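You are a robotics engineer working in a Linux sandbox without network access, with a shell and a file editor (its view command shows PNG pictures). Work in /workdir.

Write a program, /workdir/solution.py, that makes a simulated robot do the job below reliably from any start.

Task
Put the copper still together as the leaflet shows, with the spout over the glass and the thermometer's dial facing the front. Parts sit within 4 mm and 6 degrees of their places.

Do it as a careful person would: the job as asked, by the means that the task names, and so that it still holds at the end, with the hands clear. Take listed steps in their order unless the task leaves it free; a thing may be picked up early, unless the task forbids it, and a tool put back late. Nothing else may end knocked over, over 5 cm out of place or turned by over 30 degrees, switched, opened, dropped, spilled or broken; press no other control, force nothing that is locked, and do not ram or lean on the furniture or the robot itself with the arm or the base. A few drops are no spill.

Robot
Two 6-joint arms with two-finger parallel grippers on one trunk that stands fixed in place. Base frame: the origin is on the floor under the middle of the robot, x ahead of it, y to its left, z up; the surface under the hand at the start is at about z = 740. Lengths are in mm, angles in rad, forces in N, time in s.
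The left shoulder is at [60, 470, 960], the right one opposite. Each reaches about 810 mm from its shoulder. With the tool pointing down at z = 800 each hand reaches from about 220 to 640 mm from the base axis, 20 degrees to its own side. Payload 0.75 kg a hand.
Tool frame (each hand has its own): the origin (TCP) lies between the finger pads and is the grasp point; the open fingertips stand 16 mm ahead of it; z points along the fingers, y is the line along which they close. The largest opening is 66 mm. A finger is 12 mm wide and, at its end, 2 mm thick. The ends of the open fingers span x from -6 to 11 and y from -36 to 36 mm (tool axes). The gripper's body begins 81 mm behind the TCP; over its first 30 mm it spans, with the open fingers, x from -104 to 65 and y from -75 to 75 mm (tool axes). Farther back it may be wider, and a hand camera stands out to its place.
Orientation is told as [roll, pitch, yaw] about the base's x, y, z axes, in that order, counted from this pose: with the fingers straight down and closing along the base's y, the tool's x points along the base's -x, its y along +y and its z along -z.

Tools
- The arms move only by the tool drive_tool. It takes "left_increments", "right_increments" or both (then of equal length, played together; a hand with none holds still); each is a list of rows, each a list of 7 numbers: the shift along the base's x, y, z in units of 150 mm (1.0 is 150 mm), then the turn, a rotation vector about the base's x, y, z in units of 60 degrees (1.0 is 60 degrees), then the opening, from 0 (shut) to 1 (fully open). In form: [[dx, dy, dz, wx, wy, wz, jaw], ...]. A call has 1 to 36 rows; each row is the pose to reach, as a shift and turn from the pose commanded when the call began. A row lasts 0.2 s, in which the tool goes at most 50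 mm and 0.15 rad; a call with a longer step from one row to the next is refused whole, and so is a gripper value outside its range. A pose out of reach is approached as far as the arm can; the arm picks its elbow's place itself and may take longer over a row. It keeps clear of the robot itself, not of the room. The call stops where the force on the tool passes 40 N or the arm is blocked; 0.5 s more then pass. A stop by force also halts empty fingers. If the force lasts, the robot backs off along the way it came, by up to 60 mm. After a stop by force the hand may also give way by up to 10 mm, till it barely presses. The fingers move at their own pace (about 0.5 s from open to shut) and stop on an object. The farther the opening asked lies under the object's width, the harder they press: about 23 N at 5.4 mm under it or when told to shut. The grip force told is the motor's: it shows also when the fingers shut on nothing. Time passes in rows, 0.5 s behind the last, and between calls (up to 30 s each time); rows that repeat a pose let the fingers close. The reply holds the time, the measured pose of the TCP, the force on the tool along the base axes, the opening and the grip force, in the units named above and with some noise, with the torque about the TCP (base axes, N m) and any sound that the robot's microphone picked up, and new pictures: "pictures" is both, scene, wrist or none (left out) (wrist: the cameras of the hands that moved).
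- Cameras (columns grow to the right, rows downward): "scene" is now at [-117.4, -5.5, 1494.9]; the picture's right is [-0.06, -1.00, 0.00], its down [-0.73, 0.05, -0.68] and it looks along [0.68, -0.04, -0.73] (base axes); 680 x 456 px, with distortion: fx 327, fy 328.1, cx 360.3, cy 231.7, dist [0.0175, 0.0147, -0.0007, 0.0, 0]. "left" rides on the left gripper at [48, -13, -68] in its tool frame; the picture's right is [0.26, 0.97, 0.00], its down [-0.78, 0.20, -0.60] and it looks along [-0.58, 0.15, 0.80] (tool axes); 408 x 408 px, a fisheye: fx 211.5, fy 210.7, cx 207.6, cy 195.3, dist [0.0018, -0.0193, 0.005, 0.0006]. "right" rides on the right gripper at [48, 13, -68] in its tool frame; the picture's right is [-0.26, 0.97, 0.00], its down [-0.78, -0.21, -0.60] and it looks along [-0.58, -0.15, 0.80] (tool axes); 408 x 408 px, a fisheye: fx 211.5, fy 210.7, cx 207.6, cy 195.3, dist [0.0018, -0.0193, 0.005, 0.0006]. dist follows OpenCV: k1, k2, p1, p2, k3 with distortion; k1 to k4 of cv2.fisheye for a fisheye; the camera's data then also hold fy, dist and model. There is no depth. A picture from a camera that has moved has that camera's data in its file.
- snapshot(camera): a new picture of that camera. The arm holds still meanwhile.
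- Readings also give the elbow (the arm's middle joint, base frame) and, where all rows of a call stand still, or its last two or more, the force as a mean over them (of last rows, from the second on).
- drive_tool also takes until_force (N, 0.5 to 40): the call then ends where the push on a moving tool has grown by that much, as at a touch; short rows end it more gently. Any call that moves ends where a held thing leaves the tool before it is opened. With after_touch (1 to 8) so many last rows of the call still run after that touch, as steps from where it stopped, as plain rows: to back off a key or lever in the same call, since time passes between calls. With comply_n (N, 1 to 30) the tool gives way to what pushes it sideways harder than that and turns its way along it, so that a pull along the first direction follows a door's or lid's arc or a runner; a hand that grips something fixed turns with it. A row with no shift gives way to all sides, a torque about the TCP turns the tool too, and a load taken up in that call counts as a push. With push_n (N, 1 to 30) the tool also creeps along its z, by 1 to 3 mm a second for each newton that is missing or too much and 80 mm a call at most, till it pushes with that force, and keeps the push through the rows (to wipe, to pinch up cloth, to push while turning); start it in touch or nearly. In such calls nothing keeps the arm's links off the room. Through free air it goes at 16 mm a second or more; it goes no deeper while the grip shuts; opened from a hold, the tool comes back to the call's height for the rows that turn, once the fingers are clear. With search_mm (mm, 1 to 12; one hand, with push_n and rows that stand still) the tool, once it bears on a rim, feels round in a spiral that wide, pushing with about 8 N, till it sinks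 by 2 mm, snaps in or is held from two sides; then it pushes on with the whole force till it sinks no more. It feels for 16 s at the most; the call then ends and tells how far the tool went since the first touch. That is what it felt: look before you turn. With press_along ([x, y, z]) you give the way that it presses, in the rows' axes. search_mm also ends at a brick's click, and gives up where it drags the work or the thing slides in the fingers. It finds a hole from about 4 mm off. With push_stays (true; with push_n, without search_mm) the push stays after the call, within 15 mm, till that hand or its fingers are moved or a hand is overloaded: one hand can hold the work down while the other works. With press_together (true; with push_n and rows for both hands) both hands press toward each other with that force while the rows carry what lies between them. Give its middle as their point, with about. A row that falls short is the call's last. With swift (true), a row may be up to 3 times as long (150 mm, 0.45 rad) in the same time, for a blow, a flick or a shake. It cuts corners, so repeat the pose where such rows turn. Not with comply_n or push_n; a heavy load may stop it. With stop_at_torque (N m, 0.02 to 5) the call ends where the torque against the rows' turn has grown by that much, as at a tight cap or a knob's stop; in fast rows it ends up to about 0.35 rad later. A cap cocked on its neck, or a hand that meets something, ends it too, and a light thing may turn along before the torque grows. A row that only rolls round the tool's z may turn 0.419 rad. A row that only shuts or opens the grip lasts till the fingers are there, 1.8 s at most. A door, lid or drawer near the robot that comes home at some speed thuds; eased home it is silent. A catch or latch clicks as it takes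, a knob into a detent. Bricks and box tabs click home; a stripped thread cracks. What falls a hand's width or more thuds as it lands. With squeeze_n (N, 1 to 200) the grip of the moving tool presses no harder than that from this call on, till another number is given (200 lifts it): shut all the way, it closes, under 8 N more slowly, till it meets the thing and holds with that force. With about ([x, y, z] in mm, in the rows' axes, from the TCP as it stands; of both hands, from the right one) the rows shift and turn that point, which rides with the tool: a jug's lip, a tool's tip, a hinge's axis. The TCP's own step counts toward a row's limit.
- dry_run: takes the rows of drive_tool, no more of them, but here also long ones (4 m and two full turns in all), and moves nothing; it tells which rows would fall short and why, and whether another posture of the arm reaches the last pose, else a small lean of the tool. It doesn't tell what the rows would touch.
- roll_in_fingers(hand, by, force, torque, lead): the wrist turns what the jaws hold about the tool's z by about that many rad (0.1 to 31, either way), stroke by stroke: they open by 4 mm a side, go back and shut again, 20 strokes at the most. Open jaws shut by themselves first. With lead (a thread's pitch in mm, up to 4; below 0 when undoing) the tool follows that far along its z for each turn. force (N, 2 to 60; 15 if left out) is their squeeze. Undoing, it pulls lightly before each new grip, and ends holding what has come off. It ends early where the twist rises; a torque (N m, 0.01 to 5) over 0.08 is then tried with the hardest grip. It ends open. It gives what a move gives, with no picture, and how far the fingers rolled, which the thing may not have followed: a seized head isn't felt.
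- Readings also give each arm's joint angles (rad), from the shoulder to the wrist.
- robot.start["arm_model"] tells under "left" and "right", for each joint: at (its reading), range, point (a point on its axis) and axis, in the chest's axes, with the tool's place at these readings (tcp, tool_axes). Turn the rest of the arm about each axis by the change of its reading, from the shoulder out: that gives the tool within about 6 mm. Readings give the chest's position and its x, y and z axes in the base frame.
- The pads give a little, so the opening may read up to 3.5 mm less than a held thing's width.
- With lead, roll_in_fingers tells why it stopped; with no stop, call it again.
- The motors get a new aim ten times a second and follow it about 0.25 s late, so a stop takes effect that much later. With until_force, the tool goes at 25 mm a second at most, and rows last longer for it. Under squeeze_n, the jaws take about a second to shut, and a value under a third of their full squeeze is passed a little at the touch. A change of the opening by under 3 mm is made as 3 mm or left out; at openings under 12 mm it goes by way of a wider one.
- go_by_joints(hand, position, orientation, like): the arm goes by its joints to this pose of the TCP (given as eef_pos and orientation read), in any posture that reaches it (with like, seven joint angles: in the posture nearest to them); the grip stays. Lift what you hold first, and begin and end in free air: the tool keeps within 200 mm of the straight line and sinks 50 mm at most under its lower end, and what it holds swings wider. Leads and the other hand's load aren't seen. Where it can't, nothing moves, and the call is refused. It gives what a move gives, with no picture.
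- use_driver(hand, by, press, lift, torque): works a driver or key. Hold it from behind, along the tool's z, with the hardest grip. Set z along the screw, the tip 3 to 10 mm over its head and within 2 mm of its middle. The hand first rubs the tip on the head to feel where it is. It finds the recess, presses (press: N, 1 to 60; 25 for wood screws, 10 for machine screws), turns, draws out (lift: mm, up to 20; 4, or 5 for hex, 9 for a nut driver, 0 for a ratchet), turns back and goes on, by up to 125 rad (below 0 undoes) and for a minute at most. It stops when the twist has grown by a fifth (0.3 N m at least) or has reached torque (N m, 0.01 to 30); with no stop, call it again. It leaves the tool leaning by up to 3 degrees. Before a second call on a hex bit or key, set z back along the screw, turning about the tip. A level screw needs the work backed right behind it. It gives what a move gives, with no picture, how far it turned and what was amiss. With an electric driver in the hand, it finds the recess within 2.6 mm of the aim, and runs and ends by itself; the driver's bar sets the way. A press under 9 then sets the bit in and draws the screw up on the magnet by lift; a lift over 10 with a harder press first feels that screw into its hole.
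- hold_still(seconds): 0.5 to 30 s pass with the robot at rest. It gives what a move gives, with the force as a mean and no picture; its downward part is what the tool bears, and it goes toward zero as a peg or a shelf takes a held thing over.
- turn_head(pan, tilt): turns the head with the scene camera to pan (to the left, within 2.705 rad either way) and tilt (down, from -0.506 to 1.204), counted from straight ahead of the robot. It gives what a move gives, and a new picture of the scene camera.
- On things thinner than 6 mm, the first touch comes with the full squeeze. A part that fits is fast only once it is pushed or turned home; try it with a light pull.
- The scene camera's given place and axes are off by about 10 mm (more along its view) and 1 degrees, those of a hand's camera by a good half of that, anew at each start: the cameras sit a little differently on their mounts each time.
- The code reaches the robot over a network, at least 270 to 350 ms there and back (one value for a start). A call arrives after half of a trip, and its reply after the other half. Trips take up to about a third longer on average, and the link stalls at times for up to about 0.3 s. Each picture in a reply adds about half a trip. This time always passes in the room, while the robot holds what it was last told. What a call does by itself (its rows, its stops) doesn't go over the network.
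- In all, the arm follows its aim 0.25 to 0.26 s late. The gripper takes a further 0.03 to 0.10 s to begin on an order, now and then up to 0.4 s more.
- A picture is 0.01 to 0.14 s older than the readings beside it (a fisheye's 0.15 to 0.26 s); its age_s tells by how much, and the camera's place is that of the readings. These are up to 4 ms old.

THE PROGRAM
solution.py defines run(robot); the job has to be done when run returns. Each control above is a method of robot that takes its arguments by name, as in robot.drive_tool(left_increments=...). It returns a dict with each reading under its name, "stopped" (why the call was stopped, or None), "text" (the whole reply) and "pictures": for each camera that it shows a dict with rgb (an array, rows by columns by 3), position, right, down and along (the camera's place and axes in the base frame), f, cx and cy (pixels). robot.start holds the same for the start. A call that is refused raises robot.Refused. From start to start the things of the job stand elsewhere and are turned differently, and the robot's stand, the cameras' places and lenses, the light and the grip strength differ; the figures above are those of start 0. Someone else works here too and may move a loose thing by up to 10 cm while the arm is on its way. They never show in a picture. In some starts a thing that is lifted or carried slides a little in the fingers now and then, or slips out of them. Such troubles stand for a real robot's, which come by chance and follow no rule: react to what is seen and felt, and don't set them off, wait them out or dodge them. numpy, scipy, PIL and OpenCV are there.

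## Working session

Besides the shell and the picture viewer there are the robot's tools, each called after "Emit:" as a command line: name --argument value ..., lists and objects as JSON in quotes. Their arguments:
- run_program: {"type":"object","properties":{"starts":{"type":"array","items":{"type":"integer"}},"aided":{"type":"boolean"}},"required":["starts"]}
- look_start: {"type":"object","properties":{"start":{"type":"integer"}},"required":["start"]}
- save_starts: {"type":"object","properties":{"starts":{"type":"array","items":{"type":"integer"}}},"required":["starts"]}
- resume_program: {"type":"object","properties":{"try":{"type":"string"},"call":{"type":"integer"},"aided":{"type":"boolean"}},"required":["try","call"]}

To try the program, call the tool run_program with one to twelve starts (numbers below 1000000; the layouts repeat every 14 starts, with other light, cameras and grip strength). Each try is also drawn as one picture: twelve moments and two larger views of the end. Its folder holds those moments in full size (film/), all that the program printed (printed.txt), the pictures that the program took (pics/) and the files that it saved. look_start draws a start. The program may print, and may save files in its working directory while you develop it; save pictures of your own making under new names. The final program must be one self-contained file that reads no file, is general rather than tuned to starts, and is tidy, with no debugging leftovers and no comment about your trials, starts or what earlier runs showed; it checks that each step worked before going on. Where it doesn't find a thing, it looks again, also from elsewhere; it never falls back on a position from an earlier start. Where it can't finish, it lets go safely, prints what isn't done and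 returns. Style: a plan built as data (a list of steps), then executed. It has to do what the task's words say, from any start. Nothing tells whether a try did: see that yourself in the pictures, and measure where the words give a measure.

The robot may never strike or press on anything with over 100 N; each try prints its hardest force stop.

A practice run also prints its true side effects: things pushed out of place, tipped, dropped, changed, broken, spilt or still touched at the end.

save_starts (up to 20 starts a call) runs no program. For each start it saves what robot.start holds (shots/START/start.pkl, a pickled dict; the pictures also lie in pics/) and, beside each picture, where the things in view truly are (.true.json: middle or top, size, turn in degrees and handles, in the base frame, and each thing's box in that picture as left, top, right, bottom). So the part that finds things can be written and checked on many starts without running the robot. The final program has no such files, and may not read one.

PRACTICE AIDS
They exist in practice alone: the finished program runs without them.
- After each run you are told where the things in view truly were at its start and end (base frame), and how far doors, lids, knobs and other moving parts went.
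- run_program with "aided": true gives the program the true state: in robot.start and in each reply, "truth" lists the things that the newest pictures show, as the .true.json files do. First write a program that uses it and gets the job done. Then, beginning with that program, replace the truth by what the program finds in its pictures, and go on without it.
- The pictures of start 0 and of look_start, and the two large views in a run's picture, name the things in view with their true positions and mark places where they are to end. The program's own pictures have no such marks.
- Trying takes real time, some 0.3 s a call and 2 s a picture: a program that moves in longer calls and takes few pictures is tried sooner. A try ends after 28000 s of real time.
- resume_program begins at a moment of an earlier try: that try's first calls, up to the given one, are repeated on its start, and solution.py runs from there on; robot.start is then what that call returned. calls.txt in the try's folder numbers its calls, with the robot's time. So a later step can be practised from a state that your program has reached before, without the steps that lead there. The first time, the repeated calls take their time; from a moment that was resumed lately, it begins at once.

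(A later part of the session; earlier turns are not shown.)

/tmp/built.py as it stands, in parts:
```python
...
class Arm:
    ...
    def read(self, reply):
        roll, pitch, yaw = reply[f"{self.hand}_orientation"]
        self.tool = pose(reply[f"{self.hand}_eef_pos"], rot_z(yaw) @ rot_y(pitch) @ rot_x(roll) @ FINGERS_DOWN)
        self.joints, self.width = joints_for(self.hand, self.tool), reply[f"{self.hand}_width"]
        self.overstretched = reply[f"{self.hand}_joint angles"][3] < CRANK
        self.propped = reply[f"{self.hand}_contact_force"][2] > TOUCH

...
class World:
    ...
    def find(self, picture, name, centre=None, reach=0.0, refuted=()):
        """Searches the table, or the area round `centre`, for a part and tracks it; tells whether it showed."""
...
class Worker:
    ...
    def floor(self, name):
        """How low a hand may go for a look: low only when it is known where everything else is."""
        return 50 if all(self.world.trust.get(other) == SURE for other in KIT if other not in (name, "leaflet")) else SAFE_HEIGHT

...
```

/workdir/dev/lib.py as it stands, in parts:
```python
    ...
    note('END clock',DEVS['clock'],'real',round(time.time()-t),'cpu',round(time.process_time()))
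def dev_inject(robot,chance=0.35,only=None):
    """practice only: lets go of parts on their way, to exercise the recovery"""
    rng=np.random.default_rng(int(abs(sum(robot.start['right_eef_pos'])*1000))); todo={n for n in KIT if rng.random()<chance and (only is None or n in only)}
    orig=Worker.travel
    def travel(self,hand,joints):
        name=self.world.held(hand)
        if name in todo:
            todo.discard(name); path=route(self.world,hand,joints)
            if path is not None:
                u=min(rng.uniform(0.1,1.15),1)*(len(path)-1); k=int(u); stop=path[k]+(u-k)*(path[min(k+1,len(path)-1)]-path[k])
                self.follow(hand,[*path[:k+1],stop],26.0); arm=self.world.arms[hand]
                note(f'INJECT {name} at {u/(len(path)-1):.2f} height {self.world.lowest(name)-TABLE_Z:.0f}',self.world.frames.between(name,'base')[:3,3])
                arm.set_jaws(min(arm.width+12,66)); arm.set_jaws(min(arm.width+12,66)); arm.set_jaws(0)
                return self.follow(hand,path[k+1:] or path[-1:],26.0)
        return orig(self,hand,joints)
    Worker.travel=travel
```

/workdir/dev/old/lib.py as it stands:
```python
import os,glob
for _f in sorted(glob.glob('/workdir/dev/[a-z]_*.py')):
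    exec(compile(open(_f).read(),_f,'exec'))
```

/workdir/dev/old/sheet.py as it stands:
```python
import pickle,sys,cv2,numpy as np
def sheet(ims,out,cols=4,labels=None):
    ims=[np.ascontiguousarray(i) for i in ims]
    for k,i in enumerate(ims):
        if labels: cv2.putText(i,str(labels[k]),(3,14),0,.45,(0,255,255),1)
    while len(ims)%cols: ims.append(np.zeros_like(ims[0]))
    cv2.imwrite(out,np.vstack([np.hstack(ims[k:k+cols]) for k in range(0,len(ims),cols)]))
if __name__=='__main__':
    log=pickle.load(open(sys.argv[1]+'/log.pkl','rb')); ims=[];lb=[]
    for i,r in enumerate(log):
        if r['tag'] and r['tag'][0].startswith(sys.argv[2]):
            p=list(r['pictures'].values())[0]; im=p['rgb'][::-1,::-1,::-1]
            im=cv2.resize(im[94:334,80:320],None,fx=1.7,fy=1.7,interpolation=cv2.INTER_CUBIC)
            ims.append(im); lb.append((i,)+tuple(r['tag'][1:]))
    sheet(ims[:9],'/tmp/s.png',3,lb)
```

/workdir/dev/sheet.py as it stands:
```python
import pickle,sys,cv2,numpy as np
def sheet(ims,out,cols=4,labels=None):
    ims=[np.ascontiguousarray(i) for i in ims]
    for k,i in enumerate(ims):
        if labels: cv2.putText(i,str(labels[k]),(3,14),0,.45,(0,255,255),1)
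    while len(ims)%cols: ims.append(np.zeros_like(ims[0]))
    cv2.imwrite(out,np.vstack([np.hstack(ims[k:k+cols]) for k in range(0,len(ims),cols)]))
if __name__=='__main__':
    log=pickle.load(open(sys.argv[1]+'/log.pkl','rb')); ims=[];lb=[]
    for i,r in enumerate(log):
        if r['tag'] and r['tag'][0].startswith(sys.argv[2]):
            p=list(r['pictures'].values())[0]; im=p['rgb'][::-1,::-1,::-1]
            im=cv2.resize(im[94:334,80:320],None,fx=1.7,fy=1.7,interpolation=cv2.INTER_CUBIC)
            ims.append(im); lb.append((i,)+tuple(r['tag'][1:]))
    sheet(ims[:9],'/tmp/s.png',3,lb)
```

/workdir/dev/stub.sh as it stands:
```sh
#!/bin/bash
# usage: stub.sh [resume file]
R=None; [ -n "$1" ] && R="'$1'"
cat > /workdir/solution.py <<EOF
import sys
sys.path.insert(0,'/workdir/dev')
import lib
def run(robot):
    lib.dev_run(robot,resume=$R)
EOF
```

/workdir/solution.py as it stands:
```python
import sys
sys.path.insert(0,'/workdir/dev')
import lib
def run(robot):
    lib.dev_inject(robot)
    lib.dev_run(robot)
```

```bash
cd /workdir/dev; python - <<'EOF'
s=open('lib.py').read(); i=s.find('def dev_inject')
if i>=0: open('lib.py','w').write(s[:i])
EOF
./stub.sh; grep -c inject lib.py ../solution.py; python -c "import lib"
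cd ../runs; for d in 027_*; do echo "== $d"; grep -E "^(INJECT|SOUND|END|[A-Za-z]*Error)" $d/out.txt | cut -c1-110; done
```

```text
lib.py:0
../solution.py:0
== 027_start116
INJECT head at 0.76 height 176 [-112.1  -90.4  175.4]
INJECT bucket at 0.72 height 213 [ 28.1  53.4 213.6]
SOUND 235 ['heard: thud']
INJECT thermometer at 0.57 height 222 [-197.1  210.1  249.2]
SOUND 353 ['heard: thud, thud']
END clock 1736.5 real 2800 cpu 528
== 027_start117
INJECT burner at 0.81 height 94 [-24.6 -59.5  94.6]
INJECT head at 0.26 height 35 [ 259.6 -266.3   36. ]
INJECT bucket at 0.60 height 253 [-49.5 -46.8 253.7]
SOUND 313 ['heard: thud, thud']
END clock 1556.7 real 2533 cpu 439
== 027_start118
INJECT thermometer at 0.21 height 198 [ 217.1 -323.7  220.9]
SOUND 351 ['heard: thud']
END clock 1624.0 real 2672 cpu 375
== 027_start119
INJECT trivet at 1.00 height 38 [-83.8  -2.5  39. ]
RuntimeError: dev time cap
END clock 1855.8 real 3306 cpu 839
== 027_start120
INJECT burner at 0.32 height 133 [ 62.  279.4 132.9]
RuntimeError: dev time cap
END clock 2294.2 real 3304 cpu 686
== 027_start121
INJECT burner at 0.93 height 45 [-83.8  -2.   45. ]
SOUND 94 ['heard: thud']
RuntimeError: dev time cap
END clock 2264.4 real 3306 cpu 668
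== 027_start122
INJECT head at 0.80 height 195 [-50.1  22.3 195.5]
SOUND 177 ['heard: thud, thud']
RuntimeError: dev time cap
END clock 2161.2 real 3306 cpu 667
== 027_start123
INJECT trivet at 0.30 height 32 [-197.9  246.3   31.6]
INJECT pot at 1.00 height 86 [-89.5  -1.3  86.4]
RuntimeError: dev time cap
END clock 2266.4 real 3303 cpu 667
== 027_start124
INJECT burner at 0.66 height 55 [-128.7  112.5   55.5]
END clock 870.5 real 1303 cpu 131
== 027_start125
INJECT pot at 0.42 height 93 [-209.5  -12.8   93.1]
INJECT head at 0.14 height 34 [-373.9  115.6   33.9]
INJECT bucket at 0.47 height 105 [205.7  25.4 105.8]
SOUND 300 ['heard: thud']
END clock 1665.4 real 2794 cpu 564
```

```bash
cd /workdir/dev; cat vs.py t44.py t39.py; cd ../runs; for r in 027_start121 027_start119; do echo == $r; awk '/^INJECT/{n++} n>=1' $r/out.txt | grep -v -E "approach|^    to" | cut -c1-170 | head -24; done
```

```text
import sys,cv2,glob
from sheet import sheet
ims=[];lb=[];d=None
for a in sys.argv[1:]:
    if '_' in a: d=glob.glob('/workdir/runs/'+a.replace('_','_start'))[0]; continue
    ims.append(cv2.imread(f'{d}/v{int(a):03d}.jpg')); lb.append(d[-3:]+'#'+a)
k=len(ims); sz=816 if k<=2 else 600 if k<=4 else 470
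sheet([cv2.resize(i,(sz,sz),interpolation=cv2.INTER_AREA) for i in ims],'/workdir/pics/s.png',min(k,2 if k<=4 else 3),lb)
# re-run look on saved pictures: t44.py run focus n n n
from lib import *
import sys
DEVS['out']=sys.stdout; DEVS['verbose']=1
for n in sys.argv[3:]:
    w,p=restore(f'../runs/{sys.argv[1]}/w{int(n):03d}.pkl'); h=p.eye.split()[0]; t=time.time()
    w.look(h,*([sys.argv[2]] if sys.argv[2]!='-' else []))
from t38 import *
def why(w,name,hand,swivels=(0,)):
    G,W,Dr,B=KIT[name].grips; rows=[]
    for a in swivels:
        g=swivelled(w.place(name),a*DEG)@G; q=w.joints_for(hand,g); tilt=np.arccos(-g[:,2,2])/DEG
        room=np.minimum(q-JOINT_LOW,JOINT_HIGH-q)
        for k in np.flatnonzero((room.min(1)>-.25)&(tilt<88)):
            pts,pad=gripper_points(opening_for(W[k],TAKING)); c=carry(g[k],pts)
            rs={n:float((KIT[n].shape.distance(carry(inverse(w.place(n)),c))-pad).min()) for n in w.parts() if n!=name}; rs['table']=float((2*(c[:,2]-TABLE_Z)-pad).min())
            L=limbs_at(hand,q[k][None]); rs['limbs']=float(room_at(L,LIMB_RADIUS,w.obstacles(name))[0]); n=min(rs,key=rs.get)
            rows.append((min(rs[n]-2.5,100*(room[k].min()-.025)),f'sw {a} w{W[k]:.0f} tilt {tilt[k]:.0f} joint {room[k].argmin()} {room[k].min():.2f} {n} {rs[n]:.1f} at {pts[np.argmin(2*c[:,2]-pad)]} q {q[k]}'))
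    for r in sorted(rows,reverse=True)[:7]: print(' ',round(r[0],1),r[1])
if __name__=='__main__':
    why(world(4),'burner','left'); print(); w=world(0); why(w,'thermometer','right',(-14,0,14)); print(w.place('leaflet')[:3,3],w.place('thermometer'))
== 027_start121
INJECT burner at 0.93 height 45 [-83.8  -2.   45. ]
HITCH the burner has slipped out of the fingers
STEP c92 t281 put the burner in its place unsure: ['base', 'burner']
SOUND 94 ['heard: thud']
   #34 c95 l left 0.93/0.1 base 0.84/0.9 pot 0.85/0.4v33 triv 0.94/0.4 buck 0.91/1.1v19 base [-1.1 -3.   0.4] yaw -0.6 tilt 0.0/0
    confirm base: seen True moved 0.1 0.0 settled True [-1.1 -3.   0.4] yaw -0.6 tilt 0.0/0
   #35 c97 l left 0.92/0.2 base 0.84/0.5 pot 0.81/0.3v32 triv 0.97/0.5 burner [ 72.6 -19.  -16. ] yaw 0.0 tilt 0.0/0
    confirm burner: seen False moved 0.0 0.0 settled False [ 72.6 -19.  -16. ] yaw 0.0 tilt 0.0/0
   #36 c99 l left 0.86/0.2 base 0.79/1.0 triv 0.90/0.3 hold 0.79/0.6 pot 0.85/0.8v23 burner [ 72.6 -19.  -16. ] yaw 0.0 tilt 0.0/0
    confirm burner: seen False moved 0.0 0.0 settled False [ 72.6 -19.  -16. ] yaw 0.0 tilt 0.0/0
   #37 c101 l left 0.86/0.1 base 0.77/0.3 hold 0.92/0.6 triv 0.94/0.3
   #38 c103 s base 0.70/0.2 pot 0.74/0.2v9 buck 0.73/0.4v8 head 0.65/0.3 hold 0.79/0.2 glas 0.74/0.3 triv 0.79/0.2 pipe 0.80/0.2v9 ther 0.68/0.2v-4 burn 0.51/0.8 burner [
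   #39 c105 r righ 0.93/0.1 burner [ 379.3 -592.5   -8.8] yaw 120.2 tilt 139.7/0
    confirm burner: seen False moved 0.0 0.0 settled False [ 379.3 -592.5   -8.8] yaw 120.2 tilt 139.7/0
   #40 c107 r righ 0.77/0.2 burner [ 379.3 -592.5   -8.8] yaw 120.2 tilt 139.7/0
    confirm burner: seen False moved 0.0 0.0 settled False [ 379.3 -592.5   -8.8] yaw 120.2 tilt 139.7/0
   #41 c109 s base 0.71/0.1 pot 0.75/0.1v8 buck 0.75/0.3v9 head 0.70/0.2 hold 0.79/0.1 glas 0.72/0.2 triv 0.79/0.2 pipe 0.81/0.2v8 ther 0.70/0.2v-3 burn 0.58/0.3 burner [
   #42 c111 r righ 0.94/0.1 burner [ 369.3 -601.2  -10. ] yaw 44.4 tilt 90.0/0
    confirm burner: seen False moved 0.0 0.0 settled False [ 369.3 -601.2  -10. ] yaw 44.4 tilt 90.0/0
      dial marks 0.009 size 0.27 side 1.0 odds 5.7 true: back
   #43 c113 r righ 0.94/0.1 hold 0.59/0.9 pipe 0.79/0.3v18 ther 0.72/0.6v6 BASE! 0.22/0.1 burner [ 369.4 -601.1  -10. ] yaw 44.4 tilt 90.0/0
    confirm burner: seen False moved 0.1 0.0 settled False [ 369.4 -601.1  -10. ] yaw 44.4 tilt 90.0/0
   #44 c115 s base 0.70/0.1 pot 0.77/0.2v14 buck 0.74/0.2v8 head 0.68/0.2 hold 0.78/0.2 glas 0.75/0.2 triv 0.78/0.2 pipe 0.80/0.2v8 ther 0.70/0.2v-3 burn 0.42/0.4 burner 
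   #45 c117 r righ 0.94/0.1 burner [ 391.8 -599.2  -10. ] yaw -3.7 tilt 90.0/0
== 027_start119
INJECT trivet at 1.00 height 38 [-83.8  -2.5  39. ]
HITCH the trivet has slipped out of the fingers
STEP c124 t343 put the burner in its place unsure: ['base', 'burner', 'trivet']
   #46 c127 l left 0.84/0.3 base 0.79/1.0 burn 0.56/0.7 base [1.3 4.1 0.4] yaw -0.3 tilt 0.1/0
    confirm base: seen True moved 0.1 0.0 settled True [1.3 4.1 0.4] yaw -0.3 tilt 0.1/0
   #47 c131 r righ 0.88/0.3 base 0.56/0.8 pot 0.64/0.4~v-1 burn 0.62/0.3 base [1.3 4.  0.4] yaw -0.3 tilt 0.0/0
    confirm base: seen True moved 0.1 0.0 settled True [1.3 4.  0.4] yaw -0.3 tilt 0.0/0
   #48 c133 r righ 0.88/0.2 base 0.68/1.2 pot 0.58/0.1v4 burn 0.71/0.4 burner [1.4 3.6 0.4] yaw 0.0 tilt 0.7/0
    confirm burner: seen True moved 0.2 0.8 settled True [1.4 3.6 0.4] yaw 0.0 tilt 0.7/0
   #49 c136 l left 0.84/0.3 base 0.80/0.3 hold 0.80/0.2 pipe 0.74/0.2v19 buck 0.76/1.0v12 burn 0.68/0.2 burner [1.4 3.5 0.4] yaw 0.0 tilt 1.0/0
    confirm burner: seen True moved 0.1 0.3 settled True [1.4 3.5 0.4] yaw 0.0 tilt 1.0/0
   #50 c138 l left 0.82/0.2 base 0.81/0.6 hold 0.77/0.4 pipe 0.79/0.5v22 buck 0.75/0.6v11 burn 0.65/0.5 trivet [  2.8  -5.8 -14. ] yaw 32.0 tilt 0.0/6
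    confirm trivet: seen True moved 14.8 32.4 settled True [ 2.2  2.1 -1.5] yaw -0.0 tilt 5.8/6
   #51 c141 r righ 0.89/0.1 base 0.86/0.8 triv 0.77/1.9 burn 0.68/0.4 trivet [ 1.5  2.3 -0.4] yaw -0.2 tilt 5.8/6
    confirm trivet: seen True moved 1.4 1.0 settled True [ 1.5  2.3 -0.4] yaw -0.2 tilt 5.8/6
  check burner 1.5 0.4 mm tilt 1.2 turn 0.0 true [-86.    0.5  16.5] yaw -156 tilt 0
STEP c141 t406 put the trivet in its place unsure: []
  check trivet 7.7 5.4 mm tilt 5.8 turn 8.2 true [-86.1  -8.1  14.5] yaw 128 tilt 6
  plan trivet: right cost 0.0 of 0.0 (direct 0.0) width 3.8 swivel 0 tilt 6
   #52 c144 r righ 0.87/1.4 base 0.86/0.4 triv 0.82/0.5 hold 0.74/0.4 pipe 0.86/0.1v13 buck 0.62/0.4v12 burn 0.59/0.6 trivet [ 1.5  2.1 -0.4] yaw -0.4 tilt 5.8/6
   #53 c146 r righ 0.88/1.4 base 0.86/0.4 triv 0.77/0.8 hold 0.71/0.1 pipe 0.81/0.3v10 buck 0.59/0.5v10 burn 0.74/0.2 trivet [ 1.6  2.1 -0.3] yaw -0.4 tilt 5.8/6
   #54 c148 r righ 0.88/1.3 base 0.81/0.4 triv 0.76/1.0 hold 0.79/0.2 buck 0.56/0.6v13 pipe 0.70/0.5v12 burn 0.70/0.5 trivet [ 1.6  2.1 -0.2] yaw -0.6 tilt 5.9/6
    closed: width 3.7 of 3.8, grip off [ 0.2 -0.   0.9  0.2  0.  -0.4]
STOP right stopped in row 8 (right hand): the held thing left the tool; the commanded pose is now the measured one []
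```

```bash
cd /workdir/dev; python vs.py 027_121 35 36 37 027_120 $(grep -A12 INJECT ../runs/027_start120/out.txt | grep -o '#[0-9]*' | head -3 | tr -d '#')
```

```text
(no output)
```

View /workdir/pics/s.png

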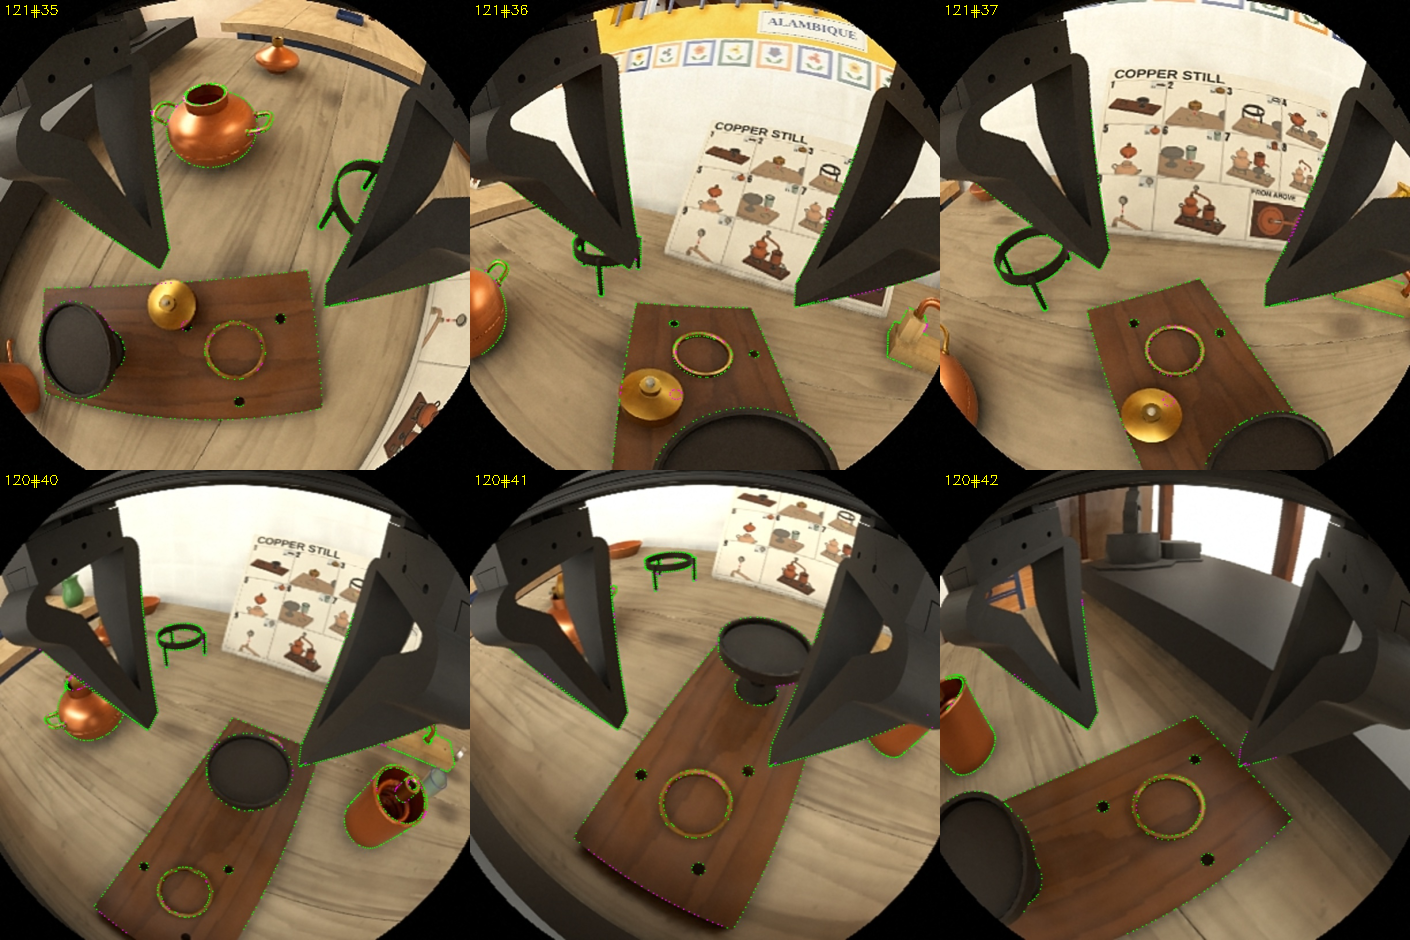

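```bash
cd /workdir/dev; sed -n 1,150p b_mesh.py | grep -v '^$' | head -150; grep -n "LOOKS\|TONE" c_pic.py b_mesh.py | head
```

```text
# ---------------------------------------------------------------- surface models
# How each material's tone (brightness and two hue measures) differs from the table's, and its spread.
LOOKS = {
    "table": ((0.0, 0.0, 0.0), (0.16, 0.025, 0.03)),
    "shadow": ((-0.4, 0.02, 0.02), (0.25, 0.035, 0.04)),
    "copper": ((-0.25, 0.45, 0.39), (0.33, 0.11, 0.12)),
    "hollow": ((-1.2, 0.78, 0.23), (0.45, 0.25, 0.2)),
    "brass": ((-0.25, 0.23, 0.66), (0.42, 0.12, 0.16)),
    "iron": ((-1.0, -0.04, -0.1), (0.28, 0.06, 0.07)),
    "pit": ((-1.45, 0.15, 0.1), (0.3, 0.3, 0.25)),
    "walnut": ((-0.48, 0.22, 0.13), (0.15, 0.06, 0.09)),
    "pine": ((-0.03, 0.11, 0.23), (0.16, 0.035, 0.045)),
    "steel": ((0.1, -0.04, -0.07), (0.28, 0.05, 0.06)),
    "chrome": ((-0.1, -0.03, -0.06), (0.3, 0.05, 0.06)),
    "glass": ((-0.25, -0.17, -0.01), (0.14, 0.05, 0.05)),
    "cobalt": ((-0.5, -0.35, -0.25), (0.25, 0.15, 0.18)),
    "paper": ((0.42, -0.1, -0.12), (0.16, 0.04, 0.04)),
    "robot": ((-1.05, -0.04, -0.08), (0.3, 0.05, 0.06)),
}
MATERIAL = {name: k for k, name in enumerate(LOOKS)}
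ELUSIVE = [MATERIAL[name] for name in ("steel", "chrome", "glass", "cobalt")]  # they take on the colours round them
FAR = 45.0
class Piece:
    """A solid: fine grid for its smooth outline, crease samples, coarse triangles for rays."""
    def __init__(self):
        self.points, self.normals = np.zeros((0, 3)), np.zeros((0, 3))
        self.links = np.zeros((0, 2), int)
        self.creases = np.zeros((0, 3, 3))  # point, tangent, outward direction
        self.faces, self.paint = np.zeros((0, 3, 3)), np.zeros(0, int)
    def add_grid(self, points, normals):
        index = len(self.points) + np.arange(points[..., 0].size).reshape(points.shape[:2])
        around = np.c_[index.ravel(), np.roll(index, 1, 1).ravel()]
        self.links = np.r_[self.links, around, np.c_[index[:-1].ravel(), index[1:].ravel()]]
        self.points = np.r_[self.points, points.reshape(-1, 3)]
        self.normals = np.r_[self.normals, normals.reshape(-1, 3)]
    def add_faces(self, faces, material):
        self.faces = np.r_[self.faces, faces]
        self.paint = np.r_[self.paint, np.full(len(faces), MATERIAL[material])]
    def add_skin(self, grid, material):
        on = np.roll(grid, -1, 1)
        for corners in ((grid[:-1], on[:-1], on[1:]), (grid[:-1], on[1:], grid[1:])):
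            self.add_faces(np.stack(corners, 2).reshape(-1, 3, 3), material)
    def add_crease(self, points, tangents, outward):
        self.creases = np.r_[self.creases, np.stack(np.broadcast_arrays(points, tangents, outward), 1)]
    def at(self, t):
        self.points, self.faces = carry(t, self.points), carry(t, self.faces)
        self.normals, self.creases = self.normals @ t[:3, :3].T, self.creases @ t[:3, :3].T
        self.creases[:, 0] += t[:3, 3]
        return self
def resample(points, step):
    """Points and unit tangents along the smooth curve through the given points."""
    points = np.array(points, float)
    along = np.r_[0, np.cumsum(np.linalg.norm(np.diff(points, axis=0), axis=1))]
    curve = CubicSpline(along, points)
    at = np.linspace(0, along[-1], int(along[-1] / step + 0.37) + 2)
    return curve(at), unit(curve(at, 1))
def revolve(profile, count):
    a = np.arange(count) * 2 * np.pi / count
    r, z = profile[:, :1], profile[:, 1:]
    return np.stack(np.broadcast_arrays(r * np.cos(a), r * np.sin(a), z), -1)
def lathe(*runs):
    """Solid turned about z. Each run is a material and (r, z) points, going on from the last run."""
    piece, last, last_normal = Piece(), [], None
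    reach = max(r for run in runs for r, _ in run[1:])
    sides = 12 if reach < 5.2 else 20 if reach < 15.2 else 32
    for material, *points in runs:
        points = last + points
        line, tangent = resample(points, 2.0)
        normal = np.c_[tangent[:, 1], -tangent[:, 0]]
        if np.ptp(line[:, 1]) > 0:
            piece.add_grid(revolve(line, 3 * sides), revolve(normal, 3 * sides))
        if last:
            count = int(3 * line[0, 0] + 12.37)
            outward = revolve(unit(normal[:1] + last_normal), count)[0]
            spokes = revolve(np.array([[1.0, 0.0]]), count)[0]
            piece.add_crease(revolve(line[:1], count)[0], np.cross(UP, spokes), outward)
        coarse = resample(points, 6.0)[0] if len(points) > 2 else np.array(points, float)
        piece.add_skin(revolve(coarse, sides), material)
        last, last_normal = points[-1:], normal[-1]
    return piece
def tube(material, radius, path, side=(0, 1, 0)):
    """Round bar along a flat curve whose plane is square to `side`."""
    piece = Piece()
    for step, count in ((1.5, 24), (5.0, 10)):
        line, tangent = resample(path, step)
        a = (np.arange(count) * 2 * np.pi / count)[:, None]
        normal = np.cos(a) * unit(side) + np.sin(a) * np.cross(tangent, unit(side))[:, None]
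        if count > 10:
            piece.add_grid(line[:, None] + radius * normal, normal)
        else:
            piece.add_skin(line[:, None] + radius * normal, material)
    return piece
def rod(material, radius, low, high):
    return lathe((material, (0, low), (radius, low)), (material, (radius, high)), (material, (0, high)))
def round_end(material, radius, low):
    """The first run of a lathe whose lower end is half a ball."""
    return (material, *((radius * np.sin(a), low + radius * (1 - np.cos(a))) for a in np.arange(4) * 30 * DEG))
def socket(radius, mouth, low, top):
    return lathe(("brass", (0, low), (radius, low)), ("brass", (radius, top)), ("brass", (mouth, top)),
                 ("pit", (mouth, top - 12)), ("pit", (0, top - 12)))
def rounded(corners, radius):
    """Points along a line through the corners, bent round each of them."""
    corners, share = np.array(corners, float), np.linspace(0, 1, 5)[:, None]
    path = [corners[0]]
    for a, b, c in zip(corners, corners[1:], corners[2:]):
        bend = b + radius * ((1 - share) ** 2 * unit(a - b) + share ** 2 * unit(c - b))
        path += [*np.linspace(path[-1], bend[0], 5)[1:-1], *bend]
    return path + [*np.linspace(path[-1], corners[-1], 5)[1:]]
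def hoop(material, radius, thickness, centre):
    path = revolve(np.array([[radius, 0.0]]), 16)[0] + centre
    return tube(material, thickness / 2, np.r_[path, path[:1]], UP)
def block(material, corners):
    """Convex solid with the given corners."""
    piece, hull = Piece(), ConvexHull(corners)
    faces, normals = hull.points[hull.simplices], hull.equations[:, :3]
    flipped = np.sum(np.cross(faces[:, 1] - faces[:, 0], faces[:, 2] - faces[:, 0]) * normals, 1) < 0
    piece.add_faces(np.where(flipped[:, None, None], faces[:, ::-1], faces), material)
    edges = {tuple(sorted(np.delete(hull.simplices[f], k))): normals[f] + normals[g]
             for f, others in enumerate(hull.neighbors) for k, g in enumerate(others)
             if normals[f] @ normals[g] < 0.95}
c_pic.py:4:TONE_SCALE = np.array([0.45, 0.09, 0.16])
c_pic.py:5:TONES, TONE_SPREADS = np.array(list(LOOKS.values())).transpose(1, 0, 2) / TONE_SCALE
c_pic.py:11:    return np.stack([(r + g) / 2, r - g, g - b], -1) / TONE_SCALE.astype(np.float32)
c_pic.py:93:        contrast = TONES[paint[1]] - TONES[paint[2]]
b_mesh.py:5:LOOKS = {
b_mesh.py:22:MATERIAL = {name: k for k, name in enumerate(LOOKS)}
```

```bash
cd /workdir/runs; awk '/^STOP right stopped in row 8/{n++} n>=1' 027_start119/out.txt | grep -v -E "approach|^    to" | cut -c1-190 | head -16; echo; awk '/^INJECT pot/{n++} n>=1' 027_start123/out.txt | grep -v -E "approach|^    to" | cut -c1-190 | head -22; cd ../dev; sed -n 150,240p b_mesh.py | grep -A28 "def distance\|def field\|cached_property" | head -50
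```

```text
STOP right stopped in row 8 (right hand): the held thing left the tool; the commanded pose is now the measured one []
HITCH the trivet has slipped out of the fingers
STEP c150 t431 put the burner in its place unsure: ['base', 'burner', 'trivet']
   #55 c153 r righ 0.84/0.5 base 0.80/0.4 hold 0.83/0.7 pipe 0.85/0.4v9 buck 0.72/0.5v10 burn 0.72/0.2 base [0.3 2.8 0.3] yaw -0.4 tilt 0.1/0
    confirm base: seen True moved 0.0 0.0 settled True [0.3 2.8 0.3] yaw -0.4 tilt 0.1/0
   #56 c155 r righ 0.84/0.4 base 0.62/0.6 pot 0.65/0.2~v1 burn 0.70/0.4 base [0.3 2.8 0.3] yaw -0.4 tilt 0.1/0
    confirm base: seen True moved 0.0 0.0 settled True [0.3 2.8 0.3] yaw -0.4 tilt 0.1/0
   #57 c157 r righ 0.88/0.3 base 0.69/0.6 pot 0.68/0.5~v2 burn 0.67/0.2 burner [0.6 2.2 0.6] yaw 0.0 tilt 1.3/0
    confirm burner: seen True moved 0.3 0.3 settled True [0.6 2.2 0.6] yaw 0.0 tilt 1.3/0
   #58 c160 l left 0.86/0.2 base 0.77/0.6 hold 0.79/0.3 pipe 0.73/0.1v19 buck 0.70/0.6v11 burn 0.63/0.3 burner [0.7 2.3 0.4] yaw 0.0 tilt 1.4/0
    confirm burner: seen True moved 0.3 0.3 settled True [0.7 2.3 0.4] yaw 0.0 tilt 1.4/0
   #59 c162 l left 0.88/0.3 base 0.80/0.3 hold 0.77/0.1 pipe 0.76/0.1v20 buck 0.73/0.6v12 burn 0.63/0.2 trivet [ -5.3  14.4 -14. ] yaw 37.0 tilt 0.0/6
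    confirm trivet: seen True moved 26.8 41.0 settled True [ 10.4  -9.7 -13.9] yaw -4.0 tilt 0.0/6
      jump trivet 0.06 0.2 -> 0.77 [  3.9 -16.3  13.5  -5.6   0.3   3.7]
   #60 c165 r righ 0.88/0.4 base 0.70/0.6 TRIV! 0.77/5.3 burn 0.64/0.3 trivet [ 10.5  -9.7 -13.9] yaw -4.0 tilt 0.0/6
    confirm trivet: seen True moved 21.7 37.4 settled False [ 3.2 -0.2 -0.4] yaw -41.1 tilt 5.7/6

INJECT pot at 1.00 height 86 [-89.5  -1.3  86.4]
HITCH the pot has slipped out of the fingers
STEP c172 t462 put the burner in its place unsure: ['base', 'pot', 'burner', 'trivet']
   #62 c175 l left 0.65/0.5 base 0.79/0.3 TRIV! 0.01/0.3 base [-7.   5.7  0.5] yaw 0.4 tilt 0.0/0
    confirm base: seen True moved 0.0 0.0 settled True [-7.   5.7  0.5] yaw 0.4 tilt 0.0/0
   #63 c179 r righ 0.88/0.2 base 0.57/0.5 TRIV! 0.02/0.4 buck 0.94/0.3~v0 base [-7.   5.7  0.5] yaw 0.4 tilt 0.0/0
    confirm base: seen True moved 0.0 0.0 settled True [-7.   5.7  0.5] yaw 0.4 tilt 0.0/0
   #64 c181 r righ 0.85/0.3 base 0.43/0.3 TRIV! 0.00/0.0 pot [-11.    6.6 -58. ] yaw 75.0 tilt 0.0/0
    confirm pot: seen False moved 0.0 0.0 settled False [-11.    6.6 -58. ] yaw 75.0 tilt 0.0/0
   #65 c185 l left 0.90/0.2 base 0.51/0.2 TRIV! 0.06/0.8 hold 0.95/0.3 buck 0.86/0.2~v0 pipe 0.97/0.2v8 pot [-11.    6.6 -58. ] yaw 75.0 tilt 0.0/0
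    confirm pot: seen True moved 117.4 152.4 settled False [ -6.   -2.4 -20.5] yaw -175.6 tilt 141.7/0
   #66 c188 r righ 0.92/0.2 base 0.91/0.3 pot 0.35/3.0v14 TRIV! 0.27/2.4 hold 0.93/0.4 buck 0.97/0.4~v0 pipe 0.72/0.4v3 pot [ -6.5  -1.3 -20.6] yaw -178.2 tilt 142.3/0
    confirm pot: seen True moved 59.3 141.7 settled True [-8.7  6.5  1.5] yaw 0.9 tilt 0.4/0
   #67 c190 r righ 0.91/0.1 base 0.62/0.2 TRIV! 0.02/1.4 hold 0.92/0.3 buck 0.97/0.2~v0 pipe 0.69/0.5v4 BURN! 0.02/0.2
   #68 c193 l left 0.58/0.6 base 0.54/2.0~ POT! 0.23/1.7 triv 0.48/3.8 hold 0.88/0.8 pipe 0.69/1.1v19 pot [ -3.7  15.3 -21.3] yaw -162.6 tilt 131.6/0
    confirm pot: seen True moved 56.8 145.2 settled False [-6.2  7.5  1.1] yaw 23.8 tilt 1.2/0
      spin pot -27.4 -> 10.7 [ -0.5   1.8  -0.6   0.7   0.2 -23.5]
   #69 c196 r righ 0.87/0.3 base 0.76/0.3 pot 0.69/0.7v11 buck 0.75/0.5~v0 pot [-6.7  6.4  0.3] yaw 0.4 tilt 0.3/0
    confirm pot: seen True moved 2.1 23.5 settled True [-6.7  6.4  0.3] yaw 0.4 tilt 0.3/0
   #70 c199 l left 0.84/0.2 base 0.91/0.5 pot 0.64/1.1v16 TRIV! 0.33/0.2 hold 0.92/0.2 buck 0.80/0.4~v0 pipe 0.93/0.1v5 pot [-6.5  6.7  0.1] yaw 0.3 tilt 0.1/0
    confirm pot: seen True moved 0.2 0.4 settled True [-6.5  6.7  0.1] yaw 0.3 tilt 0.1/0
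   #71 c201 l left 0.86/0.3 base 0.90/0.3 pot 0.67/0.8v21 hold 0.94/0.2 buck 0.81/0.2~v0 pipe 0.96/0.1v11 burner [-6.5  6.8  0.4] yaw 0.0 tilt 0.3/0
    def field(self):
        """A grid that holds the nearest point of the surface for each cell."""
        cell = np.clip(self.radius / 60, 1.5, 6.0)
        points = self.cloud(0.7 * cell)[0].astype(np.float32)
        corner = points.min(0) - FAR
        owner = np.full(np.ceil((points.max(0) + FAR - corner) / cell).astype(int) + 1, -1, np.int32)
        owner[tuple(np.round((points - corner) / cell).astype(int).T)] = np.arange(len(points))
        return corner, cell, points, owner[tuple(distance_transform_edt(owner < 0, None, False, True))]

    def distance(self, points):
        corner, cell, surface, owner = self.field
        index = np.moveaxis((points - corner) / cell + 0.5, -1, 0).astype(np.int32)
        apart = points - surface[owner.ravel()[np.ravel_multi_index(index, owner.shape, mode="clip")]]
        return np.sqrt(np.einsum("...k,...k", apart, apart))

    def outline(self, eye):
        """Points that may show as edges from `eye`, their directions across the edge, and outward."""
        facing = np.sum((eye - self.points) * self.normals, 1)
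        a, b = self.links[(facing[self.links] > 0).sum(1) == 1].T
        share = (facing[a] / (facing[a] - facing[b]))[:, None]
        points = self.points[a] + share * (self.points[b] - self.points[a])
        normals = unit(self.normals[a] + share * (self.normals[b] - self.normals[a]))
        crease, tangent, outward = self.creases.transpose(1, 0, 2)
        across = unit(np.cross(tangent, crease - eye))
        across *= np.sign(np.sum(across * outward, 1, keepdims=True) + 1e-9)
        self.trace = (a, b, share)  # DEV
        return np.r_[points, crease], np.r_[normals, across], np.r_[normals, outward]

    def cast(self, eye, rays):
        """Distance to the first hit of each unit ray from `eye`, and the material there."""
        depth, paint = np.full(len(rays), np.inf), np.zeros(len(rays), int)
        to_centre = self.centre - eye
        slack = to_centre @ to_centre - self.radius ** 2
        near = np.flatnonzero(rays @ to_centre > (np.sqrt(slack) if slack > 0 else -np.inf))
        if not len(near):
            return depth, paint
        a, b, c = (self.faces - eye).transpose(1, 0, 2)
        walls = np.stack([np.cross(b, a), np.cross(c, b), np.cross(a, c)])
```

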